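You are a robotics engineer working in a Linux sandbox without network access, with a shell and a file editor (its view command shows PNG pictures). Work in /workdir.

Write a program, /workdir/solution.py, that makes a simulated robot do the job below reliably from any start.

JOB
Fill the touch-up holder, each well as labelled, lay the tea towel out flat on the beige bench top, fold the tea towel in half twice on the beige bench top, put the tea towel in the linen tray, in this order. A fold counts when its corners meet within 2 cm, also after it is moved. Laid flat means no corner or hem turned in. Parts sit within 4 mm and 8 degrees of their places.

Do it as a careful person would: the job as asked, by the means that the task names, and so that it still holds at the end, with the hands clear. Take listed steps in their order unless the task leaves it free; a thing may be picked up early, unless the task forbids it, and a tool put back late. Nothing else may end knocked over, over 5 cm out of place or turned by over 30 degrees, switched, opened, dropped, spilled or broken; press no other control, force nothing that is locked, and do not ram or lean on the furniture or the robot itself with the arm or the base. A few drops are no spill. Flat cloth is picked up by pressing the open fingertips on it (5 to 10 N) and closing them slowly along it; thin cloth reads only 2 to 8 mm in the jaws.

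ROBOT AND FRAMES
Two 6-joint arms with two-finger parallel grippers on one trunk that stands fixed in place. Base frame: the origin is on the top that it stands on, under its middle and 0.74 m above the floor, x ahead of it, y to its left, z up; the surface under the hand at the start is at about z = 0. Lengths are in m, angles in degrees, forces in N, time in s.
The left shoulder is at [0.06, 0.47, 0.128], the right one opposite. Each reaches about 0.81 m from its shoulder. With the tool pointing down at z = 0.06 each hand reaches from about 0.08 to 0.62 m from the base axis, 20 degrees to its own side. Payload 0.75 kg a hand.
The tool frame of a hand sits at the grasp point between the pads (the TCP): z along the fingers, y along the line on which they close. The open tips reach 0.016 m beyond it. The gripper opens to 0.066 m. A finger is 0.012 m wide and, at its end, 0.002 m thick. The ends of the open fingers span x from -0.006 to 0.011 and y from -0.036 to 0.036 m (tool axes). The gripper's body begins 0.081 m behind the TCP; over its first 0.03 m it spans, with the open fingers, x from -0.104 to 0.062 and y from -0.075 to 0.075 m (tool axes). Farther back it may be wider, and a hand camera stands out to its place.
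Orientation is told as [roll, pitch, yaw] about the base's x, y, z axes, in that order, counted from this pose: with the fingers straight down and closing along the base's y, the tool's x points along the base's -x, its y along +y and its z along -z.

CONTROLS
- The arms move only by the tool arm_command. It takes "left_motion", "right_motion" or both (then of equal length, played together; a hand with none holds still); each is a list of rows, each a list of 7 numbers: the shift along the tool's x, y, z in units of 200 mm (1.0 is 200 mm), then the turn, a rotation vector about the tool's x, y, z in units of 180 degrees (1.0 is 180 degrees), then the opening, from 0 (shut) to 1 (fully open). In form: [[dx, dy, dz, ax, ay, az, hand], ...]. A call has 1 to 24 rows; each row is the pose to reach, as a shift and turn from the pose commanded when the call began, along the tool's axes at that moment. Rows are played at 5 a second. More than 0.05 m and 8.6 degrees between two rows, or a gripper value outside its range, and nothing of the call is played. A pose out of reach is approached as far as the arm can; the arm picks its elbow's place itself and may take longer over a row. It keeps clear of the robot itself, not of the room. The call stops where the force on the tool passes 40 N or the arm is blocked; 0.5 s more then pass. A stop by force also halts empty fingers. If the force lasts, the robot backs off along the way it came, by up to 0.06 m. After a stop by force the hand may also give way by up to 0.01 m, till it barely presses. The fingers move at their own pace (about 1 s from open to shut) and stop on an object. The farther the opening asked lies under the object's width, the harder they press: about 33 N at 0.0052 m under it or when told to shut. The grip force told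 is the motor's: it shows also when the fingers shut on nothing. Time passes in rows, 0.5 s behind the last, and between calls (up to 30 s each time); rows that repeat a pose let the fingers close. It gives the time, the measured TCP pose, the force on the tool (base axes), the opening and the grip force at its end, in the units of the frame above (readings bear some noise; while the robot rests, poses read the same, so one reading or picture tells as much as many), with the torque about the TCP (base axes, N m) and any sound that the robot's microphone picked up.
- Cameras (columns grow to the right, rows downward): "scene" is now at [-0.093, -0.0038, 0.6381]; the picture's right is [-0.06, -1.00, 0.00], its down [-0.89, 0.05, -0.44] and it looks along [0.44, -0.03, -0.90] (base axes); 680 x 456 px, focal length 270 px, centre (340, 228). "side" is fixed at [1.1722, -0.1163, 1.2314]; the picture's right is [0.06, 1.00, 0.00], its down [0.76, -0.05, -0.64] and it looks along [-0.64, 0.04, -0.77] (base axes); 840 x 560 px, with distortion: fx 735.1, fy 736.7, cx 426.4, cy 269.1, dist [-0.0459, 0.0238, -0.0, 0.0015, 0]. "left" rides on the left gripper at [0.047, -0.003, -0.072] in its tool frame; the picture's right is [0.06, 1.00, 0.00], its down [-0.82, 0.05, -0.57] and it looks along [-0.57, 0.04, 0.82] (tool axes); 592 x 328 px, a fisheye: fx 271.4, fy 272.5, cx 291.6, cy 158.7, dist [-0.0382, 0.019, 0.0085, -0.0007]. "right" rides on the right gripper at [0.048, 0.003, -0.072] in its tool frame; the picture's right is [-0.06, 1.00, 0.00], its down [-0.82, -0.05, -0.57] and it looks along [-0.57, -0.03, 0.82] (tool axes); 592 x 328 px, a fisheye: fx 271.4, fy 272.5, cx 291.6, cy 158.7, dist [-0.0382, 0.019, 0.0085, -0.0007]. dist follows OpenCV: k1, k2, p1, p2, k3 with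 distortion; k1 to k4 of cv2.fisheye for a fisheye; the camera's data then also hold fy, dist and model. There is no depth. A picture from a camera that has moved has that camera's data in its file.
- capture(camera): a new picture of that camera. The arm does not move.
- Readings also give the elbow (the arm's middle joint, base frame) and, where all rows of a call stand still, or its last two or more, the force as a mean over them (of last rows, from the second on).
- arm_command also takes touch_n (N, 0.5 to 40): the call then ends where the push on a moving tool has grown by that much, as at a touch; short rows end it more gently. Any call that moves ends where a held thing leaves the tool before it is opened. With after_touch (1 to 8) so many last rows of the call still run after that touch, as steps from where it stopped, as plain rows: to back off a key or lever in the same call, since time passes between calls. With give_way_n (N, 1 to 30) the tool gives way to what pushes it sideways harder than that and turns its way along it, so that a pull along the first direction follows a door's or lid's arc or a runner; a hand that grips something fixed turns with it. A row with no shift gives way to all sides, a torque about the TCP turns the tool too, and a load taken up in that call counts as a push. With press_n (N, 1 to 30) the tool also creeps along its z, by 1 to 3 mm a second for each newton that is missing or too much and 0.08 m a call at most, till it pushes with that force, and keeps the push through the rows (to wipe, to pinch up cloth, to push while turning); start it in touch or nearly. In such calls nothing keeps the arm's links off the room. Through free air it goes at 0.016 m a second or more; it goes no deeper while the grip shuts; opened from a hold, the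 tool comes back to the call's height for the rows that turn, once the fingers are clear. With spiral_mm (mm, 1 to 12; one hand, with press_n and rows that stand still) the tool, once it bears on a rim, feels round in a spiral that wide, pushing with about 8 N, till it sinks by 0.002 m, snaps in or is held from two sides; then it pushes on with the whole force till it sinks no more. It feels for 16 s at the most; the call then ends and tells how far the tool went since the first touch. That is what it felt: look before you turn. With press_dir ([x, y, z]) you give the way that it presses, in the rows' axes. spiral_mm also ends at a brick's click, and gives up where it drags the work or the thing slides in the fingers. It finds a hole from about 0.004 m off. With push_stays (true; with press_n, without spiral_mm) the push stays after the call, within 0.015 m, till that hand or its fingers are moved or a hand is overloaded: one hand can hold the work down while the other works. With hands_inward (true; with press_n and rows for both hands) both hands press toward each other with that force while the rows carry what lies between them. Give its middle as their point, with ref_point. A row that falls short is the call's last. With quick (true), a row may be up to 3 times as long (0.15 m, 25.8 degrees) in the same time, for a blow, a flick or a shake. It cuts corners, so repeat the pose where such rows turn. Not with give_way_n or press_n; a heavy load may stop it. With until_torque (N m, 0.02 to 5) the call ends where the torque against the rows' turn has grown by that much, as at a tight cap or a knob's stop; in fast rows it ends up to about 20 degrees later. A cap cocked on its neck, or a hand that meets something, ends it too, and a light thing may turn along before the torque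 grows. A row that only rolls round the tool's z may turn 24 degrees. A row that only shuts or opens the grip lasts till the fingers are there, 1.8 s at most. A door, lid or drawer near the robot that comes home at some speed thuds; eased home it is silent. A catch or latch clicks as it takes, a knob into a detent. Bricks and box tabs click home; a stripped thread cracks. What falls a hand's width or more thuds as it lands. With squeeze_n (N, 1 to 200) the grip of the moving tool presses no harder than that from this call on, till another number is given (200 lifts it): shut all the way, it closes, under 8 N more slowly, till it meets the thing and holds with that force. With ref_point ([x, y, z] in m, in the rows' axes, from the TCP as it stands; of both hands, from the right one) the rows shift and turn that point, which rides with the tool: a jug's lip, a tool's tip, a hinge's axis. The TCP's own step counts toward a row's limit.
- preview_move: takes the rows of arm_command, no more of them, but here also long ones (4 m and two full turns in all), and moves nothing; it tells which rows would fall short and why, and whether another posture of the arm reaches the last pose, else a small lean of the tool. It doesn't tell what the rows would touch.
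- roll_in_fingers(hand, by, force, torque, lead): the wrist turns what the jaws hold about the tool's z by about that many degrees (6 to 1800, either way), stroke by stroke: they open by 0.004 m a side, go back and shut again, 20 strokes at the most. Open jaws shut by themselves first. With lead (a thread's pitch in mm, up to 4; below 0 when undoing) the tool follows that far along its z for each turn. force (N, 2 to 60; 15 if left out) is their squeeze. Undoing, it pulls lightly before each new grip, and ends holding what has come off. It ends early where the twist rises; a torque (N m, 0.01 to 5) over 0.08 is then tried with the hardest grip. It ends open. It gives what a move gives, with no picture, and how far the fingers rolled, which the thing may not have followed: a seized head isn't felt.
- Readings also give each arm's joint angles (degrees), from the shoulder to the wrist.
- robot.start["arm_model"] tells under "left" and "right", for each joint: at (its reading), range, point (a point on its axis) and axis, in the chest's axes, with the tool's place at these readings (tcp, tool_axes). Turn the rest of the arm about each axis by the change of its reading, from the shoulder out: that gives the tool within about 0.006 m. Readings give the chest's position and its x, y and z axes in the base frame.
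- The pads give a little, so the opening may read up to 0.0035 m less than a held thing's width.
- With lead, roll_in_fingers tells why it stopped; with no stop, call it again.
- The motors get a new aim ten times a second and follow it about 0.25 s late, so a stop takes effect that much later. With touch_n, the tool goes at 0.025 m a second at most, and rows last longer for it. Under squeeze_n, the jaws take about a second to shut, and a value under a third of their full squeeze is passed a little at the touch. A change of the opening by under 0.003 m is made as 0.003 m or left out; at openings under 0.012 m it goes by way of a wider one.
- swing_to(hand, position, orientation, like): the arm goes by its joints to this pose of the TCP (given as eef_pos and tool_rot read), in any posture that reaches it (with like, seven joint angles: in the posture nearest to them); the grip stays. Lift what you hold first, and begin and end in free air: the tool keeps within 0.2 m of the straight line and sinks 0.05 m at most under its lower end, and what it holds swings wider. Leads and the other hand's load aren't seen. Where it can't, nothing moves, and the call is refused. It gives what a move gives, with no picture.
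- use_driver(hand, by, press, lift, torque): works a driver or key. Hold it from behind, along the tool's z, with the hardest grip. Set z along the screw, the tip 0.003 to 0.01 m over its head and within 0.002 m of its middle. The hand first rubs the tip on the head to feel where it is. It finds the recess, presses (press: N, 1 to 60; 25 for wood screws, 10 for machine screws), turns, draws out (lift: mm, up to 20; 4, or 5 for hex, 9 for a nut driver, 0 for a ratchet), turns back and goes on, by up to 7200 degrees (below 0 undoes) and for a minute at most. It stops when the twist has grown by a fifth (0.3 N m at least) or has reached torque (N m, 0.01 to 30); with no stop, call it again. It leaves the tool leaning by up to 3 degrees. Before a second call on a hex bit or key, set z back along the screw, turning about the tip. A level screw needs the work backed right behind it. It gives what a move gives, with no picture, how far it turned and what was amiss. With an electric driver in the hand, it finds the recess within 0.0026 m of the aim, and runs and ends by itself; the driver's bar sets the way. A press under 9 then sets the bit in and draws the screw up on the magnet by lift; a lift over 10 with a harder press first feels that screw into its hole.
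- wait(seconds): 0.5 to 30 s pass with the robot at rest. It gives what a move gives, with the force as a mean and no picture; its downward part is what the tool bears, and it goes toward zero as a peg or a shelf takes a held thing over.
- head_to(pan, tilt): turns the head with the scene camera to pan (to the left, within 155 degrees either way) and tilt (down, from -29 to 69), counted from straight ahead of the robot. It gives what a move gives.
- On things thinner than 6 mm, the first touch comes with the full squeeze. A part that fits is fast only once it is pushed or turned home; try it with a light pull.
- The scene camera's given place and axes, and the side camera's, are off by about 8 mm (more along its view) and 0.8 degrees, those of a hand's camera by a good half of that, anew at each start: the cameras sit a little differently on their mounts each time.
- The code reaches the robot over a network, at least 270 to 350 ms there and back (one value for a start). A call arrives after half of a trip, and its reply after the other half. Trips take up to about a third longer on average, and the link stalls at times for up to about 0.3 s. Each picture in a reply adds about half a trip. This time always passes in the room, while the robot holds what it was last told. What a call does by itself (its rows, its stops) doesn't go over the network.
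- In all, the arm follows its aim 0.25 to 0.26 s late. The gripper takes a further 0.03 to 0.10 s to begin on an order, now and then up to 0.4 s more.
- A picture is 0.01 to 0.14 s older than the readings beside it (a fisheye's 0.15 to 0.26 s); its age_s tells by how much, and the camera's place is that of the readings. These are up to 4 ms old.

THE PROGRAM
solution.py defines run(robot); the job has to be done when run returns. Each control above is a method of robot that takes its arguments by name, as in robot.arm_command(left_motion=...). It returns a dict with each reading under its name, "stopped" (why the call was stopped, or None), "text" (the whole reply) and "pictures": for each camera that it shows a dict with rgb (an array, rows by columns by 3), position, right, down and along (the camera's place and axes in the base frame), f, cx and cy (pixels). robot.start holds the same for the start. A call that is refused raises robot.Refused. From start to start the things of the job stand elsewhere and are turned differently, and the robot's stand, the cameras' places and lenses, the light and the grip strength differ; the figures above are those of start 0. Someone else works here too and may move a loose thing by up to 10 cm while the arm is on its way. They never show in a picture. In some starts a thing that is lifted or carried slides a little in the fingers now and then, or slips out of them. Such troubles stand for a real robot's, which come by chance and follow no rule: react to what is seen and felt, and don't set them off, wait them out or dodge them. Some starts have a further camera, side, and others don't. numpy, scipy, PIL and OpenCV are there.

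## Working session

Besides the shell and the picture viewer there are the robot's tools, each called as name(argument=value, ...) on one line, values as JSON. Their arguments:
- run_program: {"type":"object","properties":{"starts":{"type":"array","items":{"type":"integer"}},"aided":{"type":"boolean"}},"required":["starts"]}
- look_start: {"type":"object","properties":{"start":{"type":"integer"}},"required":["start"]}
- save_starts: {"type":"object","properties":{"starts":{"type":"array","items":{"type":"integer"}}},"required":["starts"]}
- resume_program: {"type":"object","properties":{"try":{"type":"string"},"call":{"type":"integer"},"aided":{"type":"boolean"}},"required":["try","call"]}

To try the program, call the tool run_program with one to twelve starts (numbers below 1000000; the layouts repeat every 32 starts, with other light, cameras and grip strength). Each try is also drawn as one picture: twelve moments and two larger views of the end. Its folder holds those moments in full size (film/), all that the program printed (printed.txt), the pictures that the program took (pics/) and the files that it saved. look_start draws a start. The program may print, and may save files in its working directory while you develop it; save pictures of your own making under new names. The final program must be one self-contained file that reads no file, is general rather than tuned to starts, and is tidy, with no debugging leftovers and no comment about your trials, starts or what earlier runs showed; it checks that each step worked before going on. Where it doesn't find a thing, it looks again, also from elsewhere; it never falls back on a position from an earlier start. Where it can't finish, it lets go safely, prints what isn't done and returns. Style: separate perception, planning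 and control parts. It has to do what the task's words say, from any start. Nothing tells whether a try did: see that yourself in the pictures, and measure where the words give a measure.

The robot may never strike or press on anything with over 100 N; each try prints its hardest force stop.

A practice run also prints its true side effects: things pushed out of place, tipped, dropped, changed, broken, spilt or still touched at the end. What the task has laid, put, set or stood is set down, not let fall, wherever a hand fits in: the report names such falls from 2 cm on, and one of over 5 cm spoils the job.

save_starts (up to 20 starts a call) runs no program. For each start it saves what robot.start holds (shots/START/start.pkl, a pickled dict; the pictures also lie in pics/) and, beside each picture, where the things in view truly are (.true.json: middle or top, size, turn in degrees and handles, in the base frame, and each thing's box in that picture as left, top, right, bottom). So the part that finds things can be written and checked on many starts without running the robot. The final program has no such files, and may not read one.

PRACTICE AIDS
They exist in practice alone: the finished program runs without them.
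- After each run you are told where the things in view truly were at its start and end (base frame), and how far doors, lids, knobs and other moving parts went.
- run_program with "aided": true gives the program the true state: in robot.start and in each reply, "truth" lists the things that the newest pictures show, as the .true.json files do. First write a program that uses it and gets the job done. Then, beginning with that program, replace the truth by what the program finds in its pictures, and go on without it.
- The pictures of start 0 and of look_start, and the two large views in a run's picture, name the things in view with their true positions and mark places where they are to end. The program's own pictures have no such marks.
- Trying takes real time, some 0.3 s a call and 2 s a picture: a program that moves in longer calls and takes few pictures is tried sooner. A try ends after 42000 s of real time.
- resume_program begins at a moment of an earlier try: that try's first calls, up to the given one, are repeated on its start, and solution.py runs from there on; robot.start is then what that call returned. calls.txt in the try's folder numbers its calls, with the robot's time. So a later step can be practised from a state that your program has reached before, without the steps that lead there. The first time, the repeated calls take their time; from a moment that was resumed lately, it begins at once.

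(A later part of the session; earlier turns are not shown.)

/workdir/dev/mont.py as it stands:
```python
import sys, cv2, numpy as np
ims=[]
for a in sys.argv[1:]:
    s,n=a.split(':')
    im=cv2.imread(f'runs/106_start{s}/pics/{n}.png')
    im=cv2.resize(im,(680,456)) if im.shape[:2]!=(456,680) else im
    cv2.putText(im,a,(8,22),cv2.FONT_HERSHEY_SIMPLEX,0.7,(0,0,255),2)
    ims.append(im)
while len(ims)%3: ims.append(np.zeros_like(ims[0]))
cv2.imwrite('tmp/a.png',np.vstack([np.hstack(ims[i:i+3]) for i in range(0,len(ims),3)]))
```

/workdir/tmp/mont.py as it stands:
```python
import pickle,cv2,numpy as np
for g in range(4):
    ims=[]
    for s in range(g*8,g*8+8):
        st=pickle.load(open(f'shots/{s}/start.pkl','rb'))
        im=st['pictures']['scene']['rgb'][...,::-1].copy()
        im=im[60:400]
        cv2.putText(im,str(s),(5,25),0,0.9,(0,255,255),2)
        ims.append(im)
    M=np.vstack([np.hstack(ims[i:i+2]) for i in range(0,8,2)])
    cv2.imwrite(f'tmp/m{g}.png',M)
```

View /workdir/tmp/a.png

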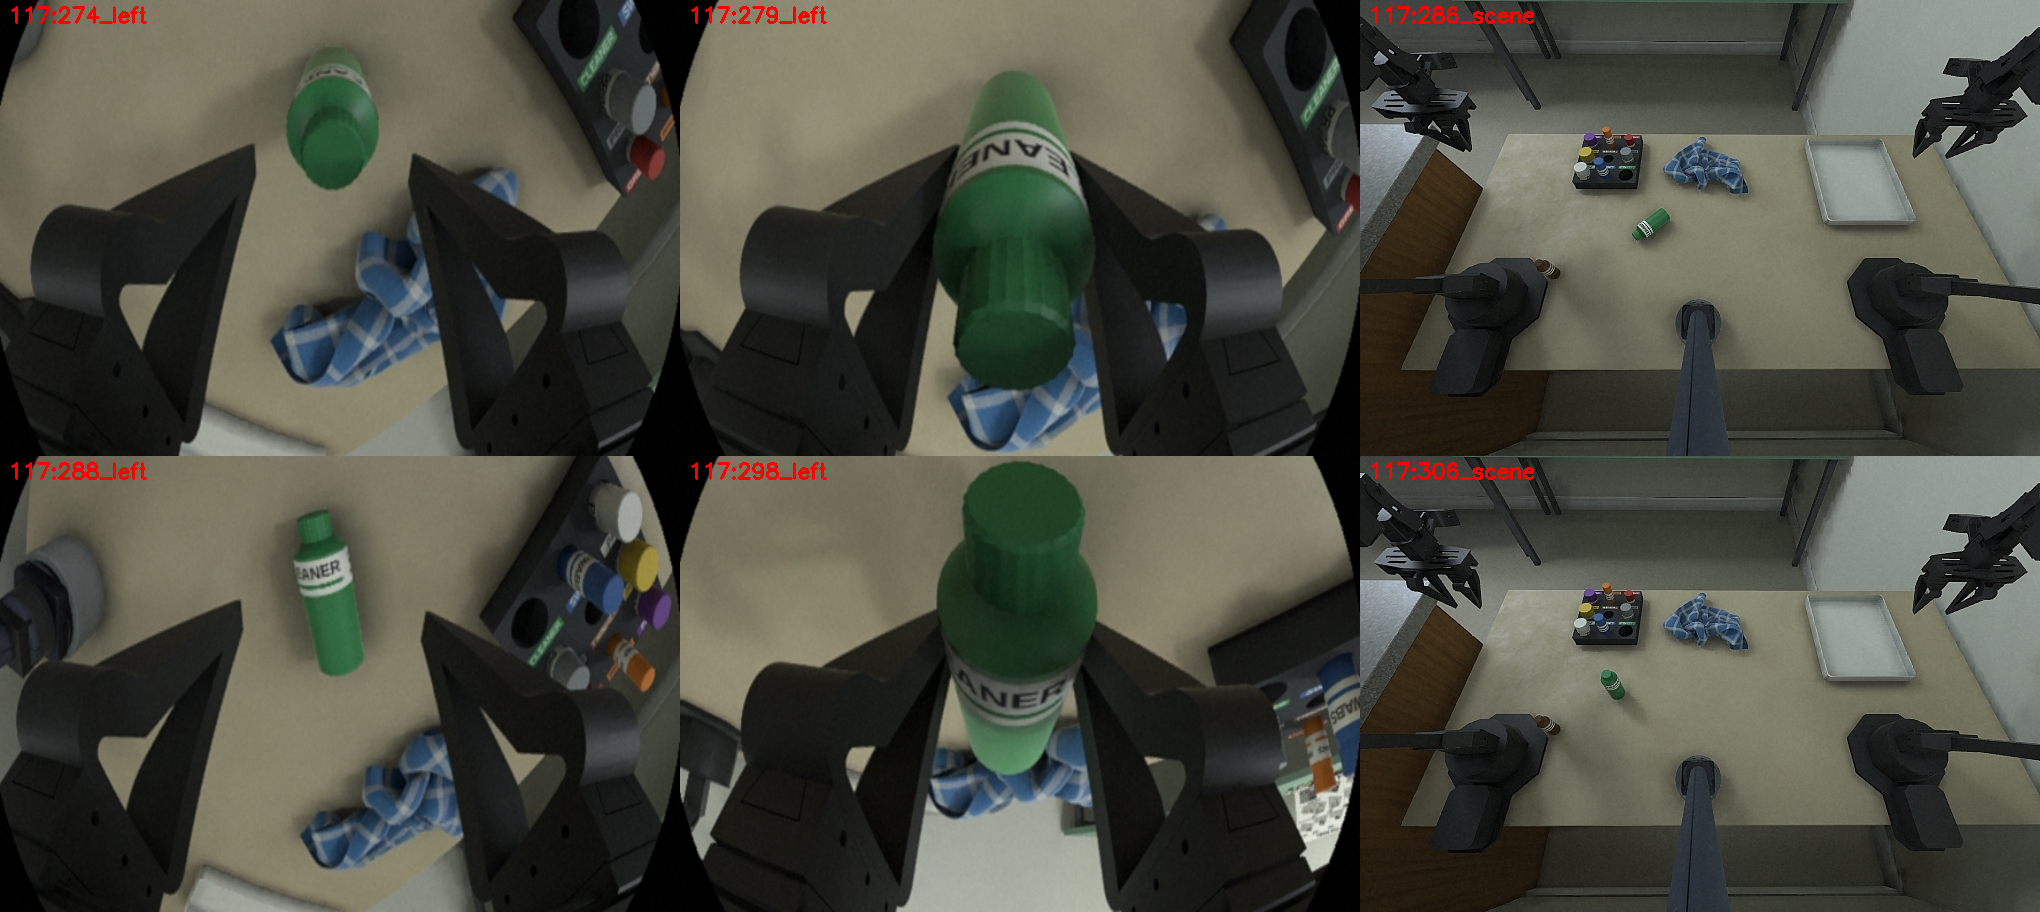

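```bash
cd /workdir && sed -n 300,430p src/52_towel.py; ls exp | tail -20
```

```text
        """A hand and a tip that sticks out toward the robot; of a heap, another one each time.

        A towel that lies spread is taken from the other side, which turns it round.
        """
        def within_reach(option):
            return self.pinch_pose(*option, self.EAR_PINCHES[0], False)

        middle = cloth.points.mean(axis=0)
        options = []
        for tip in sorted(cloth.tips(), key=lambda tip: 0.3 * tip.p[0] - length(tip.p - middle)):
            nearer, other = sorted(self.rig.arms, key=lambda arm: length(tip.p - arm.kinematics.shoulder[:2]))
            if cloth.area > SPREAD_AREA and within_reach((other, tip)):
                return other, tip
            options += itertools.islice(filter(within_reach, [(nearer, tip), (other, tip)]), 1)
        if not options:
            raise Trouble("no corner of the towel is within reach")
        self.openings += 1
        return options[(self.openings - 1) % len(options) % 3]

    def take_lowest(self, holder):
        """Lets the towel hang from one hand and takes its lowest corner with the other; returns the length between."""
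        hands, taker = self.hands, self.rig.other(holder)
        hands.carry({holder: plan_hoist(hands.hand(holder))}, speed=0.2)
        for _ in range(4):
            dangle = self.watch.dangle(taker, holder.tip)
            hands.check_carried([holder], None)
            side_shot(self.rig, 'hang')  # dev
            if dangle and hands.catch(taker, dangle):
                side_shot(self.rig, 'caught'); log('  CAUGHT', taker.side, taker.gap, 'span %.3f' % length(holder.tip - taker.pose.p), 'corner in tool', (min(corners() - taker.pose.p, key=length) @ taker.pose.R * 1000).round(), 'holder', (length(corners() - holder.tip) * 1000).round())  # dev
                return length(holder.tip - taker.pose.p)
            log('  MISSED')  # dev
            hands.carry({holder: [tool_at(tip_of(holder.aim), holder.aim.R @ about_z(0.8))]}, speed=0.2)
        raise Trouble("the hanging towel's corner could not be taken")

    def drop_end(self, arm):
        """One of the two raised hands lets go and makes way."""
        self.rig.grip([arm], FULL_GAP, rows=4)
        self.rig.move(arm, moved(arm.aim, at(-0.08 * arm.kinematics.mirror * LEFTWARD, 0.02)), speed=0.1)


# ======================================================================================
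# The job: folding the towel and putting it in the tray
# ======================================================================================

class Folding:
    """Folds by lifting the fold's line, so that the two halves hang together, and laying them down."""

    def __init__(self, rig, hands, watch):
        self.rig, self.hands, self.watch = rig, hands, watch
        self.rumpled = False
        self.rejections = 0

    def plan(self, fold, *ends):
        return plan_fold([arm.kinematics for arm in self.rig.arms], self.hands.room, fold, np.array(ends))

    def press_astride(self, fold, arm, goal, inward, offset):
        """Presses the open fingers down at a pose, and anew till their middle is by an offset left of the white line.

        Each touch drags the line along a little, which the next one allows for.
        """
        aside, pose, lines = at(left_of(inward), 0.0), goal, []
        for allowed in fold.tolerance * np.array([1.0, 1.0, 1.2, 1.6, np.inf]):
            self.hands.touch(arm, pose)
            self.hands.level(arm, fold.press)
            beside, astray = self.watch.beside_line(arm, inward), arm.tip - tip_of(goal)
            miss = astray @ aside if beside is None else beside - offset
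            log('  ASTRIDE', arm.side, beside and round(beside * 1000, 1), 'want %.1f' % (offset * 1000), 'by joints', (astray @ np.column_stack([aside, at(inward, 0)]) * 1000).round(1))  # dev
            if abs(miss) < allowed:
                return
            lines.append(astray @ aside - miss)
            drag = np.clip(lines[-1] - lines[-2:][0], -0.003, 0.003)
            pose = moved(pose, (0.8 * drag - miss) * aside - 0.5 * (astray[:2] @ inward) * at(inward, 0.0))
            self.hands.rise([arm], HOVER)

    def pinch_line(self, fold, plan):
        """Pinches both ends of a fold's line together, so that the halves slide up to it squarely."""
        hands, arms, inwards = self.hands, self.rig.arms, unit(plan.ends[::-1] - plan.ends)
        for arm, pose in zip(arms, plan.pinches):
            hands.go_to(arm, moved(pose, HOVER * UP), fold.gap)
        line = [self.watch.line_at(*each) for each in zip(arms, plan.ends, inwards)]
        off_line = (plan.ends - line).mean(axis=0) @ left_of(inwards[0])
        offsets = (np.sign(off_line) * np.minimum(abs(off_line), fold.off_line) + fold.drift) * [1, -1]
        log('  CENTRE beside line %.1f' % ((plan.ends - line).mean(axis=0) @ left_of(inwards[0]) * 1000), 'gap', fold.gap)  # dev
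        for arm, pose, end, inward, offset in zip(arms, plan.pinches, plan.ends, inwards, offsets):
            place = self.watch.line_at(arm, end, inward) + offset * left_of(inward)
            self.press_astride(fold, arm, moved(pose, at(place - end, 0.0)), inward, offset)
        hands.gather(arms, fold.press, fold.gathered, fold.lead)
        if fold.gathered:
            hands.shut_on_ridge(arms)
            for arm in arms: show('p_shut_' + arm.side, self.rig.capture(arm.side).rgb)  # dev
        side_shot(self.rig, 'pinched'); log('  SHUT', [arm.gap for arm in arms], 'dist', (length(corners() - arms[0].tip) * 1000).round())  # dev
        missed = any(arm.gap < least_gap for arm, least_gap in zip(arms, fold.least_gaps))
        if missed or (fold is FIRST_FOLD and max(map(self.watch.halves_differ, arms, inwards)) > 0.018):
            self.rig.grip(arms, fold.gap, rows=12, press_n=fold.press)
            hands.rise(arms, 0.05)
            self.rumpled = True
            raise Trouble("the fold's line was not pinched evenly and through all layers")
        pinched = {arm: arm.pose for arm in arms}
        hands.rise(arms, HOVER)
        return pinched

    def fold(self, fold, plan):
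        def routes(frames):
            return {arm: [compose(frame, hold) for frame in frames] for arm, hold in holds.items()}

        hands, arms = self.hands, self.rig.arms
        pinched = self.pinch_line(fold, plan)
        middle = np.mean([tip_of(pose)[:2] for pose in pinched.values()], axis=0)
        holds = {arm: relative(Pose(at(middle, plan.base.p[2]), plan.base.R), pinched[arm]) for arm in arms}
        hands.carry(routes(plan.lift), 0.1, rest=3)
        hands.pull_taut(0.003, length(plan.ends[0] - plan.ends[1]) + 0.01)
        side_shot(self.rig, 'fold_hang'); log('   tips', [a.tip for a in arms], 'from left tip', (length(corners() - arms[0].tip) * 1000).round())  # dev
        holds = {arm: relative(plan.lift[-1], arm.aim) for arm in arms}
        hands.carry(routes(plan.overhang), 0.1, rest=3)
        side_shot(self.rig, 'fold_out'); log('   tips', [a.tip for a in arms])  # dev
        hands.lay(routes(plan.lay))
        side_shot(self.rig, 'fold_down')  # dev
        for arm in arms:
            hands.slip_off(arm, 0.03 * at(unit((arm.tip - self.rig.other(arm).tip)[:2]), 0.0))

    def turn_strip(self, slab):
        """Slides the once-folded towel to where the second fold is made, and draws it to its full length."""
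        now, goal = slab.facing(LEFTWARD - FORWARD).pose(), place_for_second_fold(self.hands.room)
        contacts = {self.rig.left: np.array([0.15, -0.02]), self.rig.right: np.array([-0.16, -0.03])}
        stretch = (0.05 + max(STRIP_SIZE[0] - slab.size[0], 0.0)) / 0.31
        self.hands.slide({arm: plan_slide(arm.kinematics, now, goal, contact, stretch)
                          for arm, contact in contacts.items()}, 2)
        self.rumpled = False

    def judge(self, slab, size, tolerance):
        """The slab if it has this size, or else None; each rejection allows more for the camera's own error."""
tw3.py
tw4.py
tw5.py
tw6.py
tw7.py
tw8.py
tw9.py
var.py
x1.py
x2.py
x3.py
x3r.py
x4.py
x5.py
x5lib.py
x6.py
x7.py
x7lib.py
x8.py
x9.py
```

```bash
cd /workdir && cat src/41_control_cloth.py
```

```text
# ======================================================================================
# Control: touching, pinching and laying cloth
# ======================================================================================

EMPTY_GAP = 0.0009
SHUT_GAP = 0.00025


class Dangling(Trouble):
    """The towel has come to hang from one hand."""

    def __init__(self, why, arm):
        super().__init__(why)
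        self.arm = arm


class ClothHands:
    """The moves of the two hands on cloth."""

    def __init__(self, rig):
        self.rig, self.room = rig, None
        self.deep_holds, self.have_held = set(), set()

    @staticmethod
    def hand(arm):
        return Hand(arm.kinematics, arm.aim)

    def both(self):
        return [self.hand(arm) for arm in self.rig.arms]

    def go_to(self, arm, goal, gap):
        """Takes an empty hand to a pose: over the bench if it points down, or else by its joints."""
        if max(arm.aim.R[2, 2], goal.R[2, 2]) > -0.35:
            route = arc(arm.kinematics, arm.aim, goal, 10)
        else:
            route = plan_transfer(self.room, self.hand(arm), goal, max(gap, arm.gap), self.hand(self.rig.other(arm)))
        stopped = self.rig.move(arm, *route, gap=gap, rest=2)
        self.rig.regain_command(arm)
        if stopped:
            raise Trouble(f"the {arm.side} arm was stopped on its way")

    def park(self, *arms):
        for arm in sorted(arms, key=lambda arm: arm.kinematics.mirror * arm.tip[1]):
            goal = parking_pose(arm.kinematics)
            if self.room and length(arm.aim.p - goal.p) > 0.03:
                self.go_to(arm, goal, FULL_GAP)

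    def clear_away(self):
        """Parks both hands, after feeling that the towel does not cling to those that have held it."""
        arms = [arm for arm in self.rig.arms if arm in self.have_held]
        if arms:
            self.rise(arms, max(0.12 - min(tip_of(arm.aim)[2] for arm in arms), 0.01))
            self.rig.grip(arms, 0.0)
            self.rig.grip(arms, 0.0, rows=2)
            log('  CLING', [arm.gap for arm in arms])  # dev
        for arm in arms:
            if arm.gap > 2 * SHUT_GAP:
                raise Dangling("the towel clings to a finger", arm)
            self.have_held.remove(arm)
        self.park(*self.rig.arms)

    def rise(self, arms, height):
        self.rig.travel({arm: [moved(arm.aim, height * UP)] for arm in arms}, speed=0.1, rest=1)
        for arm in arms:
            self.rig.regain_command(arm)

    # Taking hold

    def touch(self, arm, goal):
        """Comes down from over the goal till the fingertips bear."""
        self.rig.home_in(arm, moved(goal, 0.018 * UP), speed=0.05)
        self.rig.home_in(arm, moved(goal, -0.012 * UP), touch_n=5)

    def press(self, arm, force, tilt=0.0):
        """Presses the fingertips down, after tilting the line between them by an angle; the push stays."""
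        goal = pivoted(arm.command, tip_of(arm.command), np.append(np.zeros(3), tilt * self.tilt_axis(arm.command)))
        self.rig.play({arm: [goal] * 3}, {arm: [arm.told_gap] * 3}, press_n=force, press_dir=arm.down, push_stays=True)

    @staticmethod
    def tilt_axis(pose):
        return unit(np.cross(pose.R[:, 1], UP))

    def level(self, arm, force):
        """Presses, and tilts the hand till both fingertips bear about alike."""
        step, limits, nudge = 0.0, {}, np.radians(0.35)
        hist = []  # dev
        for attempt in range(7):
            self.press(arm, force, step)
            tilt = np.arcsin(arm.pose.R[2, 1])
            lopsided = -(arm.torque @ self.tilt_axis(arm.pose)) / max(arm.force[2], 3.0) / (arm.gap / 2)
            hist.append('%.2f/%.2f/%.0f' % (np.degrees(tilt), lopsided, arm.force[2]))  # dev
            side, step = np.sign(lopsided), 0.0
            if abs(lopsided) < 0.5:
                if arm.force[2] <= 0.5 * force:
                    continue
                if abs(tilt) < 0.02:
                    break
            limits[side] = tilt
            if len(limits) == 2:
                step = -side * np.clip(np.ptp(list(limits.values())) / 2, 0.002, 0.008)
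            else:
                step = -side * max(tilt * side + 0.5 * nudge, nudge * (1 + 0.5 * attempt))
        log('   level', arm.side, *hist, 'at', arm.tip)  # dev

    def gather(self, arms, force, gap=0.0, lead=0.0):
        """Closes the fingers slowly to a gap while they press on the cloth, those of a second hand some way behind."""
        self.deep_holds -= set(arms)
        self.have_held |= set(arms)
        for _ in range(5):
            course = np.append(np.arange(arms[-1].gap + lead - 0.004, gap, -0.004), gap)
            gaps = {arm: np.clip(course - ahead, gap, max(arm.gap, gap)) for arm, ahead in zip(arms, (lead, 0.0))}
            way = dict(press_dir=arms[0].down) if len(arms) == 1 else {}
            stopped = self.rig.play({arm: [arm.command] * len(course) for arm in arms}, gaps, press_n=force, **way)
            if not stopped and max(arm.gap for arm in arms) < gap + 0.01:
                return

    def shut_on_ridge(self, arms):
        """Raises the pressing fingertips till they are just clear, and shuts them on the ridge between them."""
        clear = {arm: arm.tip[2] + 0.002 for arm in arms}
        for step in [0.012] + 8 * [0.004]:
            low = [arm for arm in arms if arm.tip[2] < clear[arm]]
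            if low:
                self.rig.travel({arm: [moved(arm.aim, step * UP)] for arm in low}, speed=0.06)
                log('   ease', *[((arm.tip - at(np.zeros(2), clear[arm] - 0.002)) * 1000).round(1) for arm in arms], [arm.force[2] for arm in arms])  # dev
        self.rig.grip(arms, 0.0, rows=6)
        self.rig.grip(arms, 0.0, rows=2)

    def catch(self, arm, dangle):
        """Comes up round a hanging corner and shuts the fingertips on it; backs off open if they took nothing."""
        under, around = (level_pose(arm.kinematics, point, 0.004)
                         for point in ((dangle.tip + dangle.middle) / 2 - 0.034 * UP, dangle.middle + 0.006 * UP))
        before = moved(under, -0.1 * under.R[:, 2])
        if min(self.room.for_hand(arm.kinematics, pose, FULL_GAP) for pose in (before, under)) < 0.02:
            return False
        for goal, speed in ((before, 0.2), (under, 0.12), (around, 0.08), (around, 0.08)):
            self.rig.home_in(arm, goal, speed=speed)
        log('   catch miss', ((arm.pose.p - around.p) @ around.R * 1000).round())  # dev
        self.rig.grip([arm], 0.0)
        self.rig.grip([arm], 0.0, rows=2)
        if arm.gap < EMPTY_GAP:
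            self.rig.grip([arm], FULL_GAP)
            self.rig.home_in(arm, before, speed=0.15)
            return False
        self.deep_holds.add(arm)
        self.have_held.add(arm)
        return True

    # Moving with the cloth

    def check_carried(self, arms, stopped):
        """Cloth that is held behind the fingertips may not show in their gap."""
        holding = [arm for arm in arms if arm.gap > SHUT_GAP or arm in self.deep_holds]
        if not holding:
            raise Trouble("the towel slipped out of the fingers")
        if len(holding) < len(arms):
            raise Dangling("the towel slipped out of one hand", holding[0])
        if stopped:
            raise Trouble("the towel slipped out" if "left the tool" in stopped else "an arm was stopped on its way")

    def carry(self, routes, speed, rest=0):
        """Takes holding hands along their routes."""
        self.check_carried(routes, self.rig.travel(routes, speed=speed, rest=rest))

    def carry_pair(self, routes, speed, rest=0):
        self.carry(dict(zip(self.rig.arms, routes)), speed, rest)

    def lay(self, routes):
        """Takes holding hands through their poses one by one, making up for how far they sag."""
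        for poses in zip(*routes.values()):
            sags = [np.clip(arm.aim.p[2] - arm.pose.p[2], -0.005, 0.035) for arm in routes]
            steps = {arm: [moved(pose, sag * UP)] for arm, pose, sag in zip(routes, poses, sags)}
            stopped = self.rig.travel(steps, speed=0.08)
            if stopped and max(arm.tip[2] for arm in routes) < 0.065:
                return
            self.check_carried(routes, stopped)
            log('     lay', *[(arm.tip * 1000).round() for arm in routes], 'want z %.0f' % (tip_of(poses[0])[2] * 1000), *[arm.gap for arm in routes])  # dev

    def pull_taut(self, step, longest, ease=0.002):
        """Draws the holding hands apart till the cloth holds them back, and eases off; returns their span."""
        left, right = self.rig.arms
        lags = []
        spans = []  # dev
        while length(left.tip - right.tip) < longest and len(lags) < 25:
            outward = at(unit((left.tip - right.tip)[:2]), 0.0)
            self.carry_pair([[moved(left.aim, step * outward)], [moved(right.aim, -step * outward)]], 0.03, rest=1)
            lags.append((left.command.p - left.read.p - right.command.p + right.read.p) @ outward)
            spans.append(length(left.tip - right.tip))  # dev
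            if len(lags) > 2 and lags[-1] - min(lags[1:][-5:]) > 0.9 * step:
                self.carry_pair([[moved(left.aim, -ease * outward)], [moved(right.aim, ease * outward)]], 0.03)
                break
        log('   pull', np.round(spans, 3), np.round(lags, 4) * 1000, left.gap, right.gap)  # dev
        return length(left.tip - right.tip)

    def slide(self, routes, force):
        """Sets shut fingers on the cloth at the start of their routes and drags it along."""
        for arm, route in routes.items():
            self.go_to(arm, moved(route[0], HOVER * UP), 0.0)
        for arm, route in routes.items():
            self.touch(arm, route[0])
        misses = {arm: arm.tip - tip_of(route[0]) for arm, route in routes.items()}
        for poses in list(zip(*routes.values()))[1:]:
            steps = {arm: [moved(pose, at(misses[arm], arm.tip[2] - tip_of(pose)[2]))]
                     for arm, pose in zip(routes, poses)}
            if self.rig.travel(steps, speed=0.06, press_n=force):
                raise Trouble("an arm was stopped while it slid the towel")
            log('   slide', *[((arm.tip - tip_of(pose)) * 1000).round() for arm, pose in zip(routes, poses)], *[arm.force for arm in routes])  # dev
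        self.rise(list(routes), 0.04)

    def scoop(self, arm, scoop):
        """Slides the lower finger under a fold's edge and shuts the upper one onto it."""
        self.go_to(arm, moved(scoop.before, HOVER * UP), SCOOP_GAP)
        self.touch(arm, scoop.before)
        self.rig.grip([arm], SCOOP_GAP, rows=3, press_n=2, press_dir=arm.down)
        shares = np.arange(1, 9) / 8
        ahead = at(scoop.under.p - arm.pose.p, 0.0)
        self.rig.play({arm: [moved(arm.command, share * ahead) for share in shares]}, {arm: [SCOOP_GAP] * 8},
                      press_n=2, press_dir=arm.down)
        log('   under', ((arm.pose.p - scoop.under.p) * 1000).round(1))  # dev
        self.rig.play({arm: [moved(arm.command, share * (scoop.shut.p - scoop.under.p)) for share in shares]},
                      {arm: SCOOP_GAP * (1 - shares)})
        self.rig.grip([arm], 0.0, rows=3)
        self.deep_holds.discard(arm)
        self.have_held.add(arm)

    # Letting go

    def let_go(self, arms):
        self.rig.grip(arms, RELEASE_GAP, rows=4)
        self.rise(arms, 0.08)

    def spill_corners(self, releases):
        """Lets go of pinched corners so that they open on the lower finger and are then stroked outward."""
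        self.lay({arm: [release.leant] * 2 for arm, release in releases.items()})
        side_shot(self.rig, 'leant')  # dev
        routes = {arm: [moved(arm.aim, shift) for shift in release.shifts] for arm, release in releases.items()}
        self.rig.travel(routes, speed=0.03, gap=RELEASE_GAP)
        self.rise(list(releases), 0.06)

    def slip_off(self, arm, aside=0.0):
        """Lets go of a fold's edge that lies on the bench, and draws the fingers out of it."""
        self.rig.regain_command(arm)
        self.rig.move(arm, moved(arm.aim, 0.012 * UP), speed=0.01, gap=0.04)
        self.rig.move(arm, moved(arm.aim, aside - 0.04 * arm.aim.R[:, 2]), speed=0.04, rest=1)

    def give_up_hold(self):
        """Lowers whatever the hands still hold onto the lane, well back from the far edge, and lets go."""
        shut = [arm for arm in self.rig.arms if arm.told_gap == 0]
        routes = {}
        self.park(*(arm for arm in self.rig.arms if shut and arm not in shut and arm.tip[2] > 0.1))
        for arm in shut:
            if arm.tip[2] > 0.06:
                self.rig.regain_command(arm)
                lane = self.room.lane
                place = (0.22, np.clip(arm.tip[1], lane - 0.19, lane + 0.18))
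                routes[arm] = holding_route(self.hand(arm), [at(place, max(0.7 * arm.tip[2], 0.06)), at(place, 0.05)])
        if routes:
            self.rig.travel(routes, speed=0.12)
        if shut:
            self.rig.travel({arm: [moved(arm.aim, 0.012 * UP)] for arm in shut}, speed=0.01, gap=0.04)
        low = [arm for arm in self.rig.arms if arm.tip[2] < 0.08 or arm in shut]
        if low:
            self.rise(low, 0.05)
```

```bash
cd /workdir && python3 dev/mont.py 119:468_scene 119:476_left 119:481_left 119:482_right 119:487_right 119:509_scene 119:535_left 119:543_left 119:544_right 119:549_right 119:571_scene 119:584_scene
```

```text
(no output)
```

View /workdir/tmp/a.png

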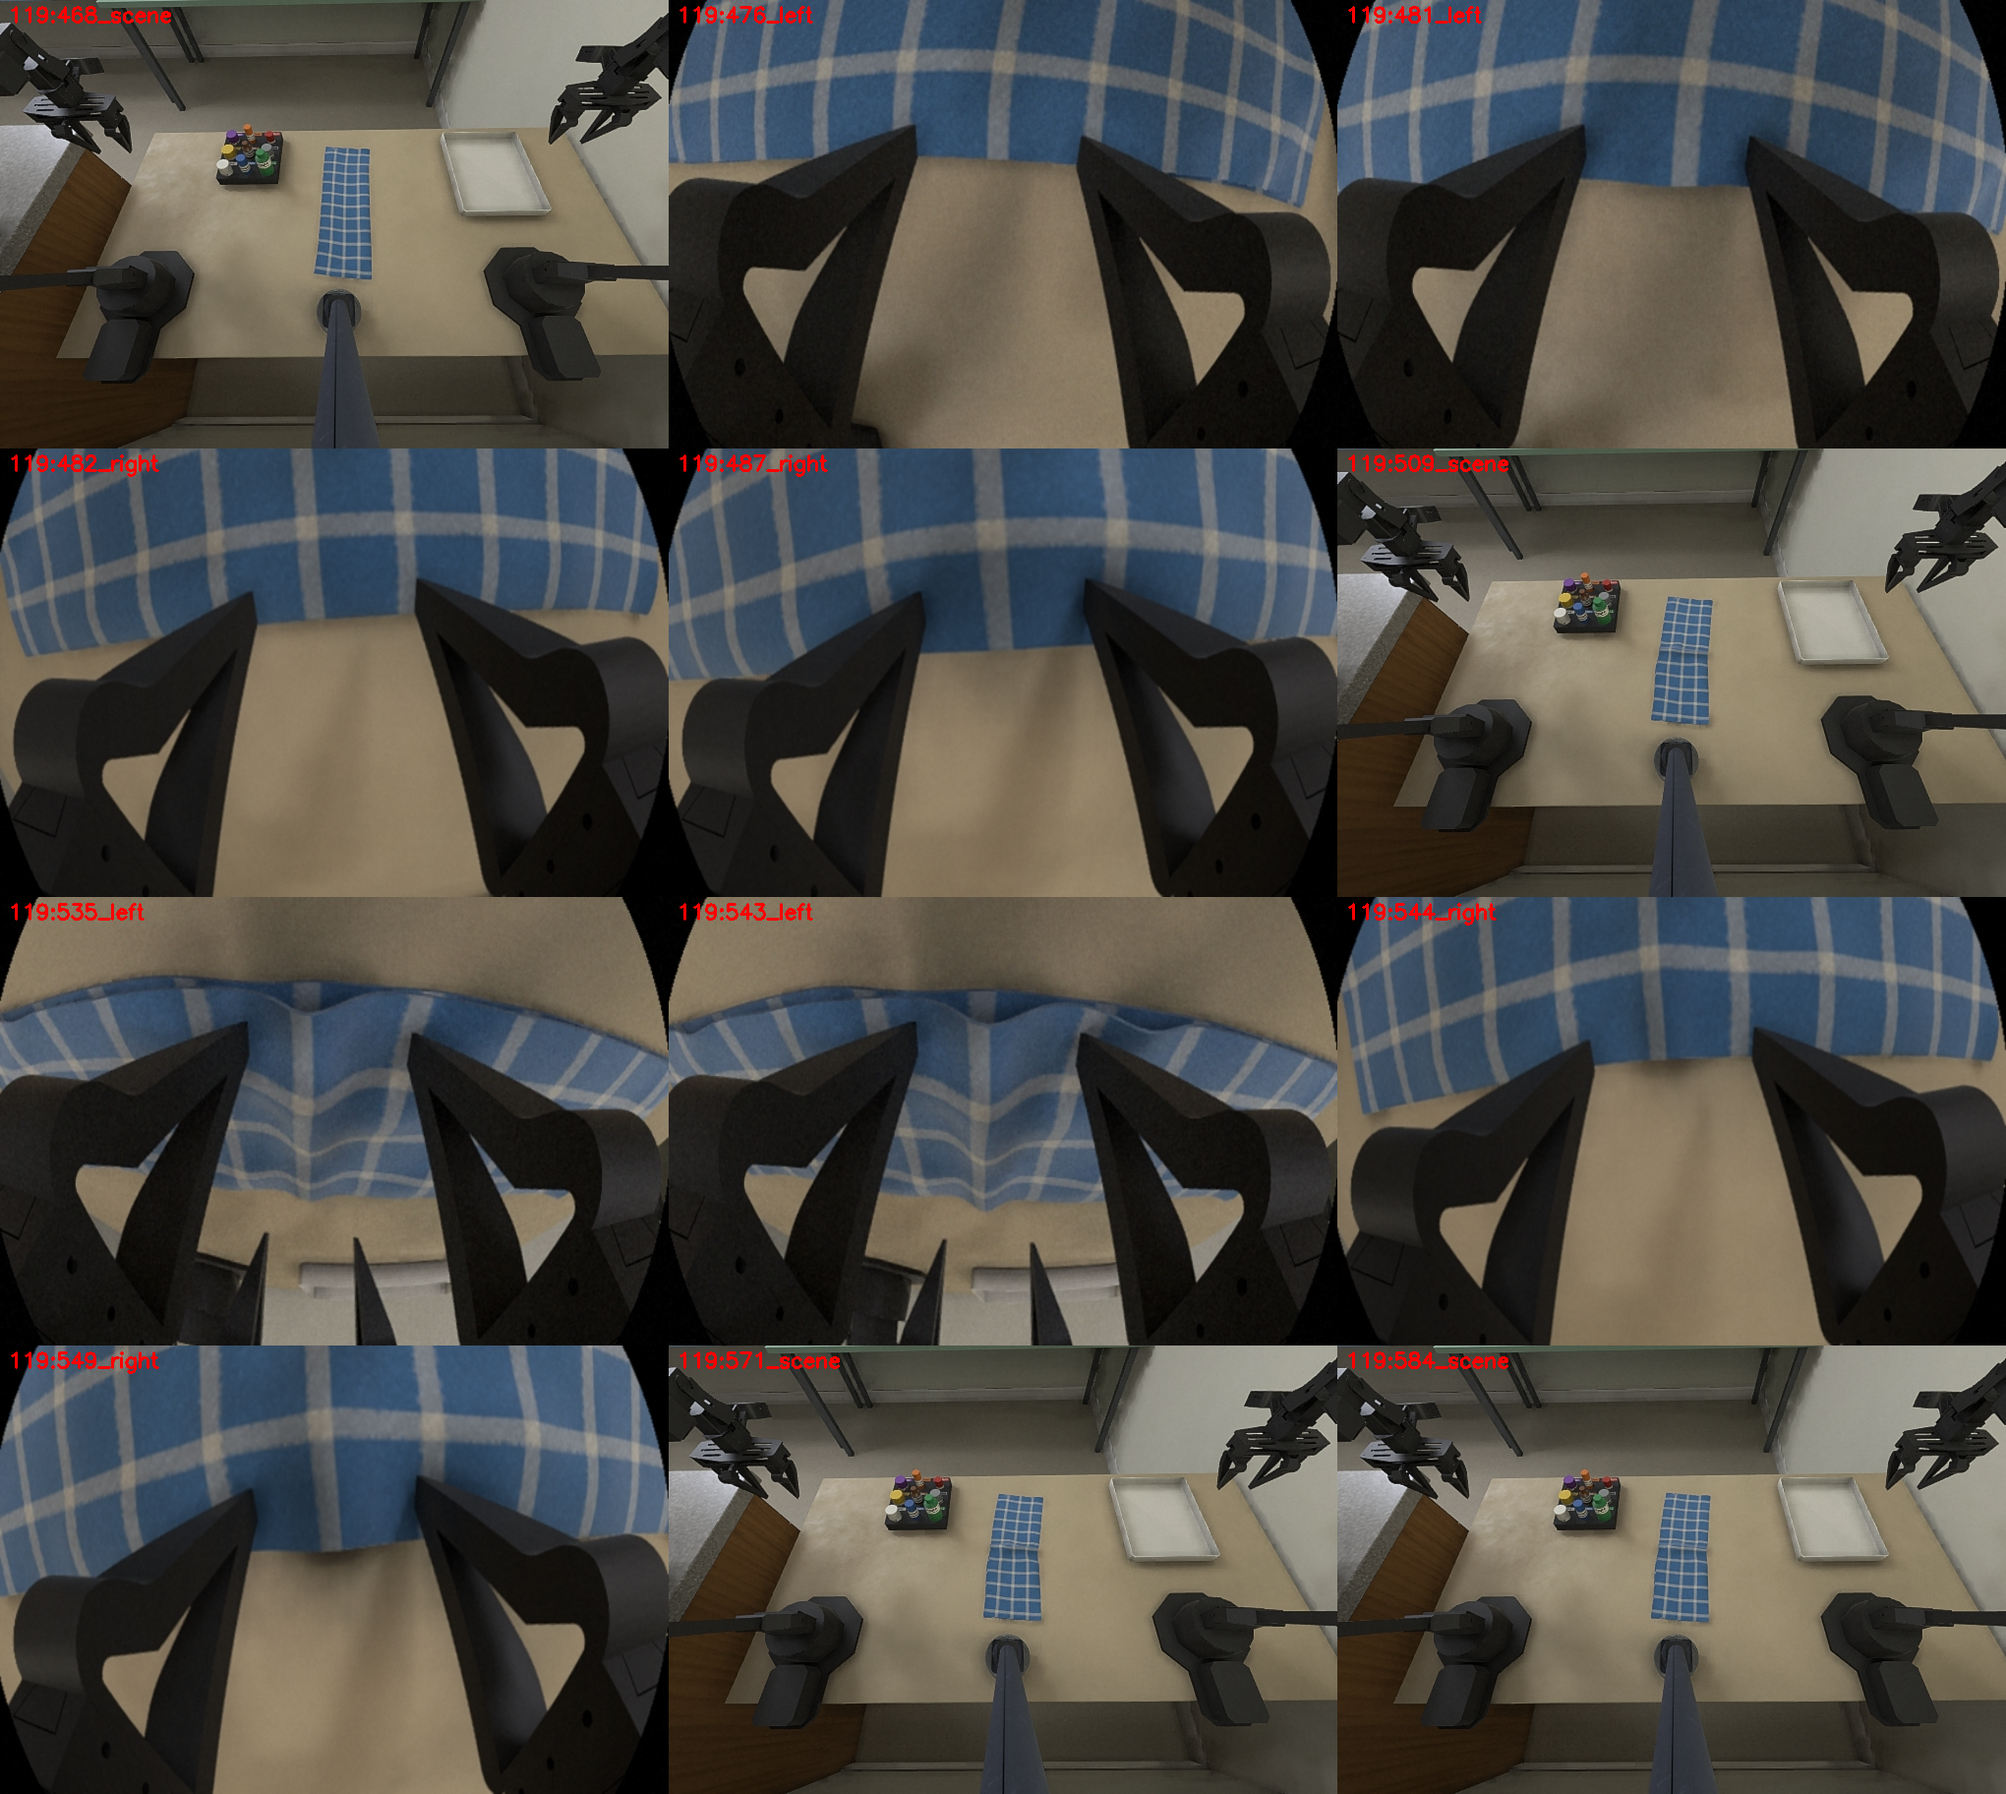

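```bash
cd /workdir && ls runs/106_start117/pics/*.png | xargs -n1 basename | sed 's/.png//' | sort -n | awk -F_ '$1>410' | tr '\n' ' '; echo; echo; ls runs/106_start116/pics/*.png | xargs -n1 basename | sed 's/.png//' | sort -n | awk -F_ '$1>650' | tr '\n' ' '; echo; sed -n 72,190p src/52_towel.py; grep -n "Fold\b\|Fold(" -A4 src/31_plan_towel.py | head -60
```

```text
412_scene 414_left 430_right 463_scene 465_left 467_right 471_left 482_right 515_scene 517_left 519_right 522_left 523_right 524_left 530_left 531_right 538_right 541_left 542_right 554_scene 556_left 558_right 562_left 572_right 603_scene 605_left 607_right 610_left 611_right 612_left 617_left 618_right 623_right 625_left 626_right 638_scene 640_left 642_right 646_left 657_right 690_scene 692_left 694_right 697_left 698_right 699_left 703_left 704_right 711_right 713_left 714_right 725_scene 727_left 729_right 733_left 743_right 774_scene 776_left 778_right 782_left 792_right 824_scene 826_left 828_right 832_left 842_right 873_scene 875_left 877_right 881_right 892_left 894_left 896_left 910_right 912_right 914_right 916_right 918_right 940_scene 942_left 951_right 982_scene 984_left 986_right 990_left 1005_right 1040_scene 1042_left 1044_right 1048_left 1057_right 1086_scene 1088_left 1090_right 1093_left 1094_right 1095_left 1100_left 1101_right 1106_right 1108_left 1109_right 1120_scene 1122_left 1124_right 1128_left 1138_right 1171_scene 1173_left 1175_right 1188_right 1206_left 1208_left 1210_left 1225_right 1227_right 1229_right 1231_right 1233_right 1255_scene 1257_left 1268_right 1299_scene 1301_left 1313_right 1343_scene 1345_left 1347_right 1350_left 1351_right 1352_left 1356_left 1357_right 1364_right 1367_left 1368_right 1402_scene 1421_scene 1423_left 1427_left 1428_right 1429_left 1434_left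 1435_right 1441_right 1479_scene 1481_right 1483_right 1493_scene 1510_scene 1512_right 

669_scene 671_left 681_right 712_scene 714_left 716_right 719_left 720_right 721_left 728_left 729_right 735_right 737_left 738_right 749_scene 751_left 753_right 757_left 768_right 800_scene 802_left 804_right 807_left 808_right 809_left 815_left 816_right 823_right 825_left 826_right 859_scene 878_scene 880_left 883_left 884_right 885_left 891_left 898_left 899_right 906_right 947_scene 949_right 951_right 961_scene 978_scene 980_right 

    def view_from(self, arm, point, yaw, distance):
        """A picture of a point from above, with the hand at a yaw or half a turn from it."""
        pose = plan_look(arm.kinematics, self.hands.room, point, yaw, distance)
        if pose is None:
            raise Trouble(f"the {arm.side} hand cannot get a view")
        self.hands.go_to(arm, pose, FULL_GAP)
        return self.view_here(arm)

    def view_here(self, arm):
        return self.without_holder(self.rig.look(arm, bare_bench=False))

    def tip_closely(self, arm, tip, yaw):
        """A tip of the towel as a hand's camera shows it."""
        view = self.view_from(arm, at(tip.p, 0.0), yaw, TIP_DISTANCE)
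        cloth = Cloth(view, Chart.around(tip.p, 0.1, 0.001))
        seen = cloth.tip_near(tip.p, -tip.inward, 0.035) or cloth.tip_near(tip.p, -tip.inward, 0.06)
        show('tip_' + arm.side, draw_cloth(cloth, [seen] if seen else [], marks=[tip.p] + list(corners())))  # dev
        if seen is None or seen.angle > 2.9:
            raise Trouble("the towel's corner is not where it was")
        log('  tip', arm.side, seen.p, 'angle %.0f' % np.degrees(seen.angle), off(seen.p), 'head', off(tip.p))  # dev
        return seen

    def drape_from(self, arm, top, height, aside, pause):
        self.hands.go_to(arm, plan_level_look(arm.kinematics, self.hands.room, at(top, height), aside), FULL_GAP)
        if pause:
            self.rig.call("wait", seconds=pause)
        drape = Drape(self.without_holder(self.rig.glance(arm, bare_bench=False)), top)
        if not len(drape.rays):
            raise Trouble("the hanging towel does not show")
        return drape

    def dangle(self, arm, top):
        """The lowest corner of the towel under a point once it has stopped swinging, seen from its height; or None."""
        def plausible(dangle):
            return length((dangle.tip - top)[:2]) < 0.13 and 0.15 < top[2] - dangle.tip[2] < 0.54

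        height, drapes, found = 0.22, [], []
        for count, aside in enumerate((-0.06, 0.06, -0.04, 0.02, -0.09, 0.09)):
            drape = self.drape_from(arm, top, height, aside, pause=0 if count else 4)
            log('   drape eye', drape.eye, 'height %.3f true %.3f' % (drape.height(), corners()[:, 2].min()))  # dev
            if -0.016 < drape.height() - drape.eye[2] < 0.036:
                found += filter(plausible, (lowest_corner(other, drape) for other in drapes
                                            if length((other.eye - drape.eye)[:2]) > 0.055))
                drapes.append(drape)
            best = min(found, key=lambda dangle: dangle.doubt, default=None)
            if best and best.doubt < 0.004 + 0.004 * count:
                log('  LOWEST', best.tip, 'doubt %.0f' % (best.doubt * 1000), 'slant', ((best.middle - best.tip) * 1000).round(), 'true', (min(corners() - best.tip, key=length) * 1000).round(), 'heights', corners()[:, 2])  # dev
                return best
            height = np.clip(height + min(each.height() for each in [drape] + drapes) - drape.eye[2] - 0.01, 0.17, 0.54)
        return None

    def corners_of(self, slab):
        """The corners of the open towel, in the slab's order, as the hand on that side sees them; blunt if missing."""
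        tips = {}
        for arm, end in zip(self.rig.arms, (1, -1)):
            inward = -end * slab.along
            view = self.view_from(arm, at(slab.place(end, 0) + 0.05 * inward, 0.0), heading(inward), 0.25)
            for side in (1, -1):
                place = slab.place(end, side)
                cloth = Cloth(view, Chart.around(place, 0.1, 0.001))
                diagonal = unit(inward - side * left_of(slab.along))
                tips[end, side] = cloth.corner_near(place, diagonal) or Tip(place, diagonal, np.pi)
                tip = tips[end, side]  # dev
                show('corner%d%d' % (end, side), draw_cloth(cloth, [tip], marks=corners())); log('  corner', end, side, off(tip.p), 'angle %.0f' % np.degrees(tip.angle))  # dev
        return [tips[shares] for shares in CORNER_SHARES]

    def from_above(self, arm, slab, distance, z):
        """A folded piece in one picture of a hand's camera."""
        view = self.view_from(arm, at(slab.centre, z), heading(left_of(slab.along)), distance)
        dump('above', dict(view=view_state(view), colour=view.colour.astype(np.float16), z=z, slab=tuple(slab), truth=corners()))  # dev
        return Cloth(view, Chart.around(slab.centre, slab.size[0] / 2 + 0.05, 0.001), z)

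    def line_at(self, arm, place, inward):
        """Where the plaid's white line nearest to a place meets the hem under a hovering hand, if it shows."""
        cloth = Cloth(self.view_here(arm), Chart.around(place, 0.08, 0.0005))
        found = cloth.line_at_hem(place, inward)
        show('line_' + arm.side, draw_cloth(cloth, marks=[place] + ([] if found is None else [found])))  # dev
        log('  line', arm.side, None if found is None else (np.array([(found - place) @ left_of(inward), (found - place) @ inward]) * 1000).round(1))  # dev
        if cloth.distance_to(np.array([place + 0.02 * inward]))[0] > 0.005:
            raise Trouble("the towel is not where it was")
        return found if found is not None and length(found - place) < 0.02 else place

    def beside_line(self, arm, inward):
        """How far left of the nearest white line the middle of two pressing fingertips is, looking inward; or None."""
        tip = arm.tip
        cloth = Cloth(self.view_here(arm), Chart.around(tip[:2], 0.07, 0.0005), tip[2])
        found = cloth.white_line(tip[:2], inward, (-0.01, 0.04))
        show('astride_' + arm.side, draw_cloth(cloth, marks=[tip] + ([found[0], found[0] + 0.04 * found[1]] if found else []))); dump('astride', dict(view=view_state(DEV['view']), colour=DEV['view'].colour.astype(np.float16), tip=tip, inward=inward, truth=corners()))  # dev
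        return found and (tip[:2] - found[0]) @ left_of(found[1])

    def halves_differ(self, arm, inward):
        """By how much the towel reaches farther to one side of a pinch in a short hem than to the other."""
        cloth = Cloth(self.view_here(arm), Chart.around(arm.tip[:2], 0.18, 0.0015))
        reaches = [cloth.reach(arm.tip[:2], side * left_of(inward), inward) for side in (1, -1)]
        show('halves_' + arm.side, draw_cloth(cloth, marks=[arm.tip, *corners()])); log('  HALVES', arm.side, reaches); dump('halves', dict(view=view_state(DEV['view']), colour=DEV['view'].colour.astype(np.float16), tip=arm.tip, inward=inward, truth=corners()))  # dev
        return 0.0 if None in reaches else abs(reaches[0] - reaches[1])


# ======================================================================================
# The job: laying the towel flat
# ======================================================================================

SPREAD_AREA = 0.105
Pinch = namedtuple("Pinch", "inset gap press")


class Spreading:
    """Opens the crumpled towel and lays it out by a long hem."""

    EAR_PINCHES = [Pinch(0.030, 0.050, 7), Pinch(0.036, 0.058, 8), Pinch(0.042, 0.064, 9)]
    CORNER_PINCHES = [Pinch(0.035, 0.050, 6), Pinch(0.039, 0.058, 7.5), Pinch(0.044, 0.064, 9)]

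    def __init__(self, rig, hands, watch):
        self.rig, self.hands, self.watch = rig, hands, watch
        self.openings = self.lays = 0
        self.took_far = False
        self.tucked = set()

270:Fold = namedtuple("Fold", "hang inset gap gathered press lead off_line drift tolerance least_gaps tilts")
271:FIRST_FOLD = Fold(hang=0.127, inset=0.016, gap=0.050, gathered=0.0, press=7, lead=0.0, off_line=(0.0045, 0.0045),
272-                  drift=(0.0, 0.0), tolerance=0.0025, least_gaps=(0.001, 0.001), tilts=(45,))
273:SECOND_FOLD = Fold(hang=0.197, inset=0.013, gap=0.054, gathered=0.022, press=9, lead=0.012, off_line=(0.005, 0.003),
274-                   drift=(0.0022, 0.0), tolerance=0.003, least_gaps=(0.0029, 0.001), tilts=(22, 16, 10))
275-FoldPlan = namedtuple("FoldPlan", "ends pinches base lift overhang lay")
276-
277-
```

```bash
cd /workdir && cat > dev/mont4.py <<'EOF'
import sys, cv2, numpy as np, glob
ims=[]
for a in sys.argv[2:]:
    s,n=a.split(':')
    im=cv2.imread(glob.glob(f'runs/{sys.argv[1]}_start{s}/pics/{n}_*.png')[0])
    im=cv2.resize(im,(480,266))
    cv2.putText(im,a,(8,22),cv2.FONT_HERSHEY_SIMPLEX,0.7,(0,0,255),2)
    ims.append(im)
while len(ims)%4: ims.append(np.zeros_like(ims[0]))
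cv2.imwrite('tmp/a.png',np.vstack([np.hstack(ims[i:i+4]) for i in range(0,len(ims),4)]))
EOF
python3 dev/mont4.py 106 117:530 117:541 117:538 117:542 117:617 117:625 117:623 117:626 117:703 117:713 117:711 117:714 117:1100 117:1108 117:1106 117:1109 117:1356 117:1367 117:1364 117:1368 116:728 116:737 116:735 116:738; grep -n "def reach" -A22 src/23_see_towel.py
```

```text
97:    def reach(self, place, way, inward):
98-        """How far the cloth goes on along a way from a place on its hem; None if its end is hidden."""
99-        steps = np.arange(0.06, 0.17, self.chart.cell)
100-        lines = place + np.arange(0.0, 0.04, 0.005)[:, None, None] * inward + steps[:, None] * way
101-        covered, seen = (self.chart.read(layer, lines) > 0.5 for layer in (self.mask, self.seen))
102-        _, ends = np.nonzero(covered[:, :-2] & ~covered[:, 1:-1] & seen[:, 2:])
103-        return np.median(steps[ends]) if len(ends) > 2 else None
104-
105-    def slab(self):
106-        centre, size, degrees = cv2.minAreaRect(self.points.astype(np.float32))
107-        along = direction(np.radians(degrees + 90 * (size[1] > size[0])))
108-        slab = Slab(np.array(centre), along, np.sort(size)[::-1], 0.0)
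109-        corners = slab.corners()
110-        border = np.linspace(corners, np.roll(corners, 1, axis=0), 40)
111-        return slab._replace(shortfall=self.distance_to(border).max())
112-
113-    @functools.cached_property
114-    def redness(self):
115-        """Where the plaid's white lines are."""
116-        return self.colours[..., 0] / np.maximum(self.colours[..., 2], 1.0)
117-
118-    def weave_along(self, way, region):
119-        """The share of the pattern in a region of the chart that comes from lines about along a direction."""
```

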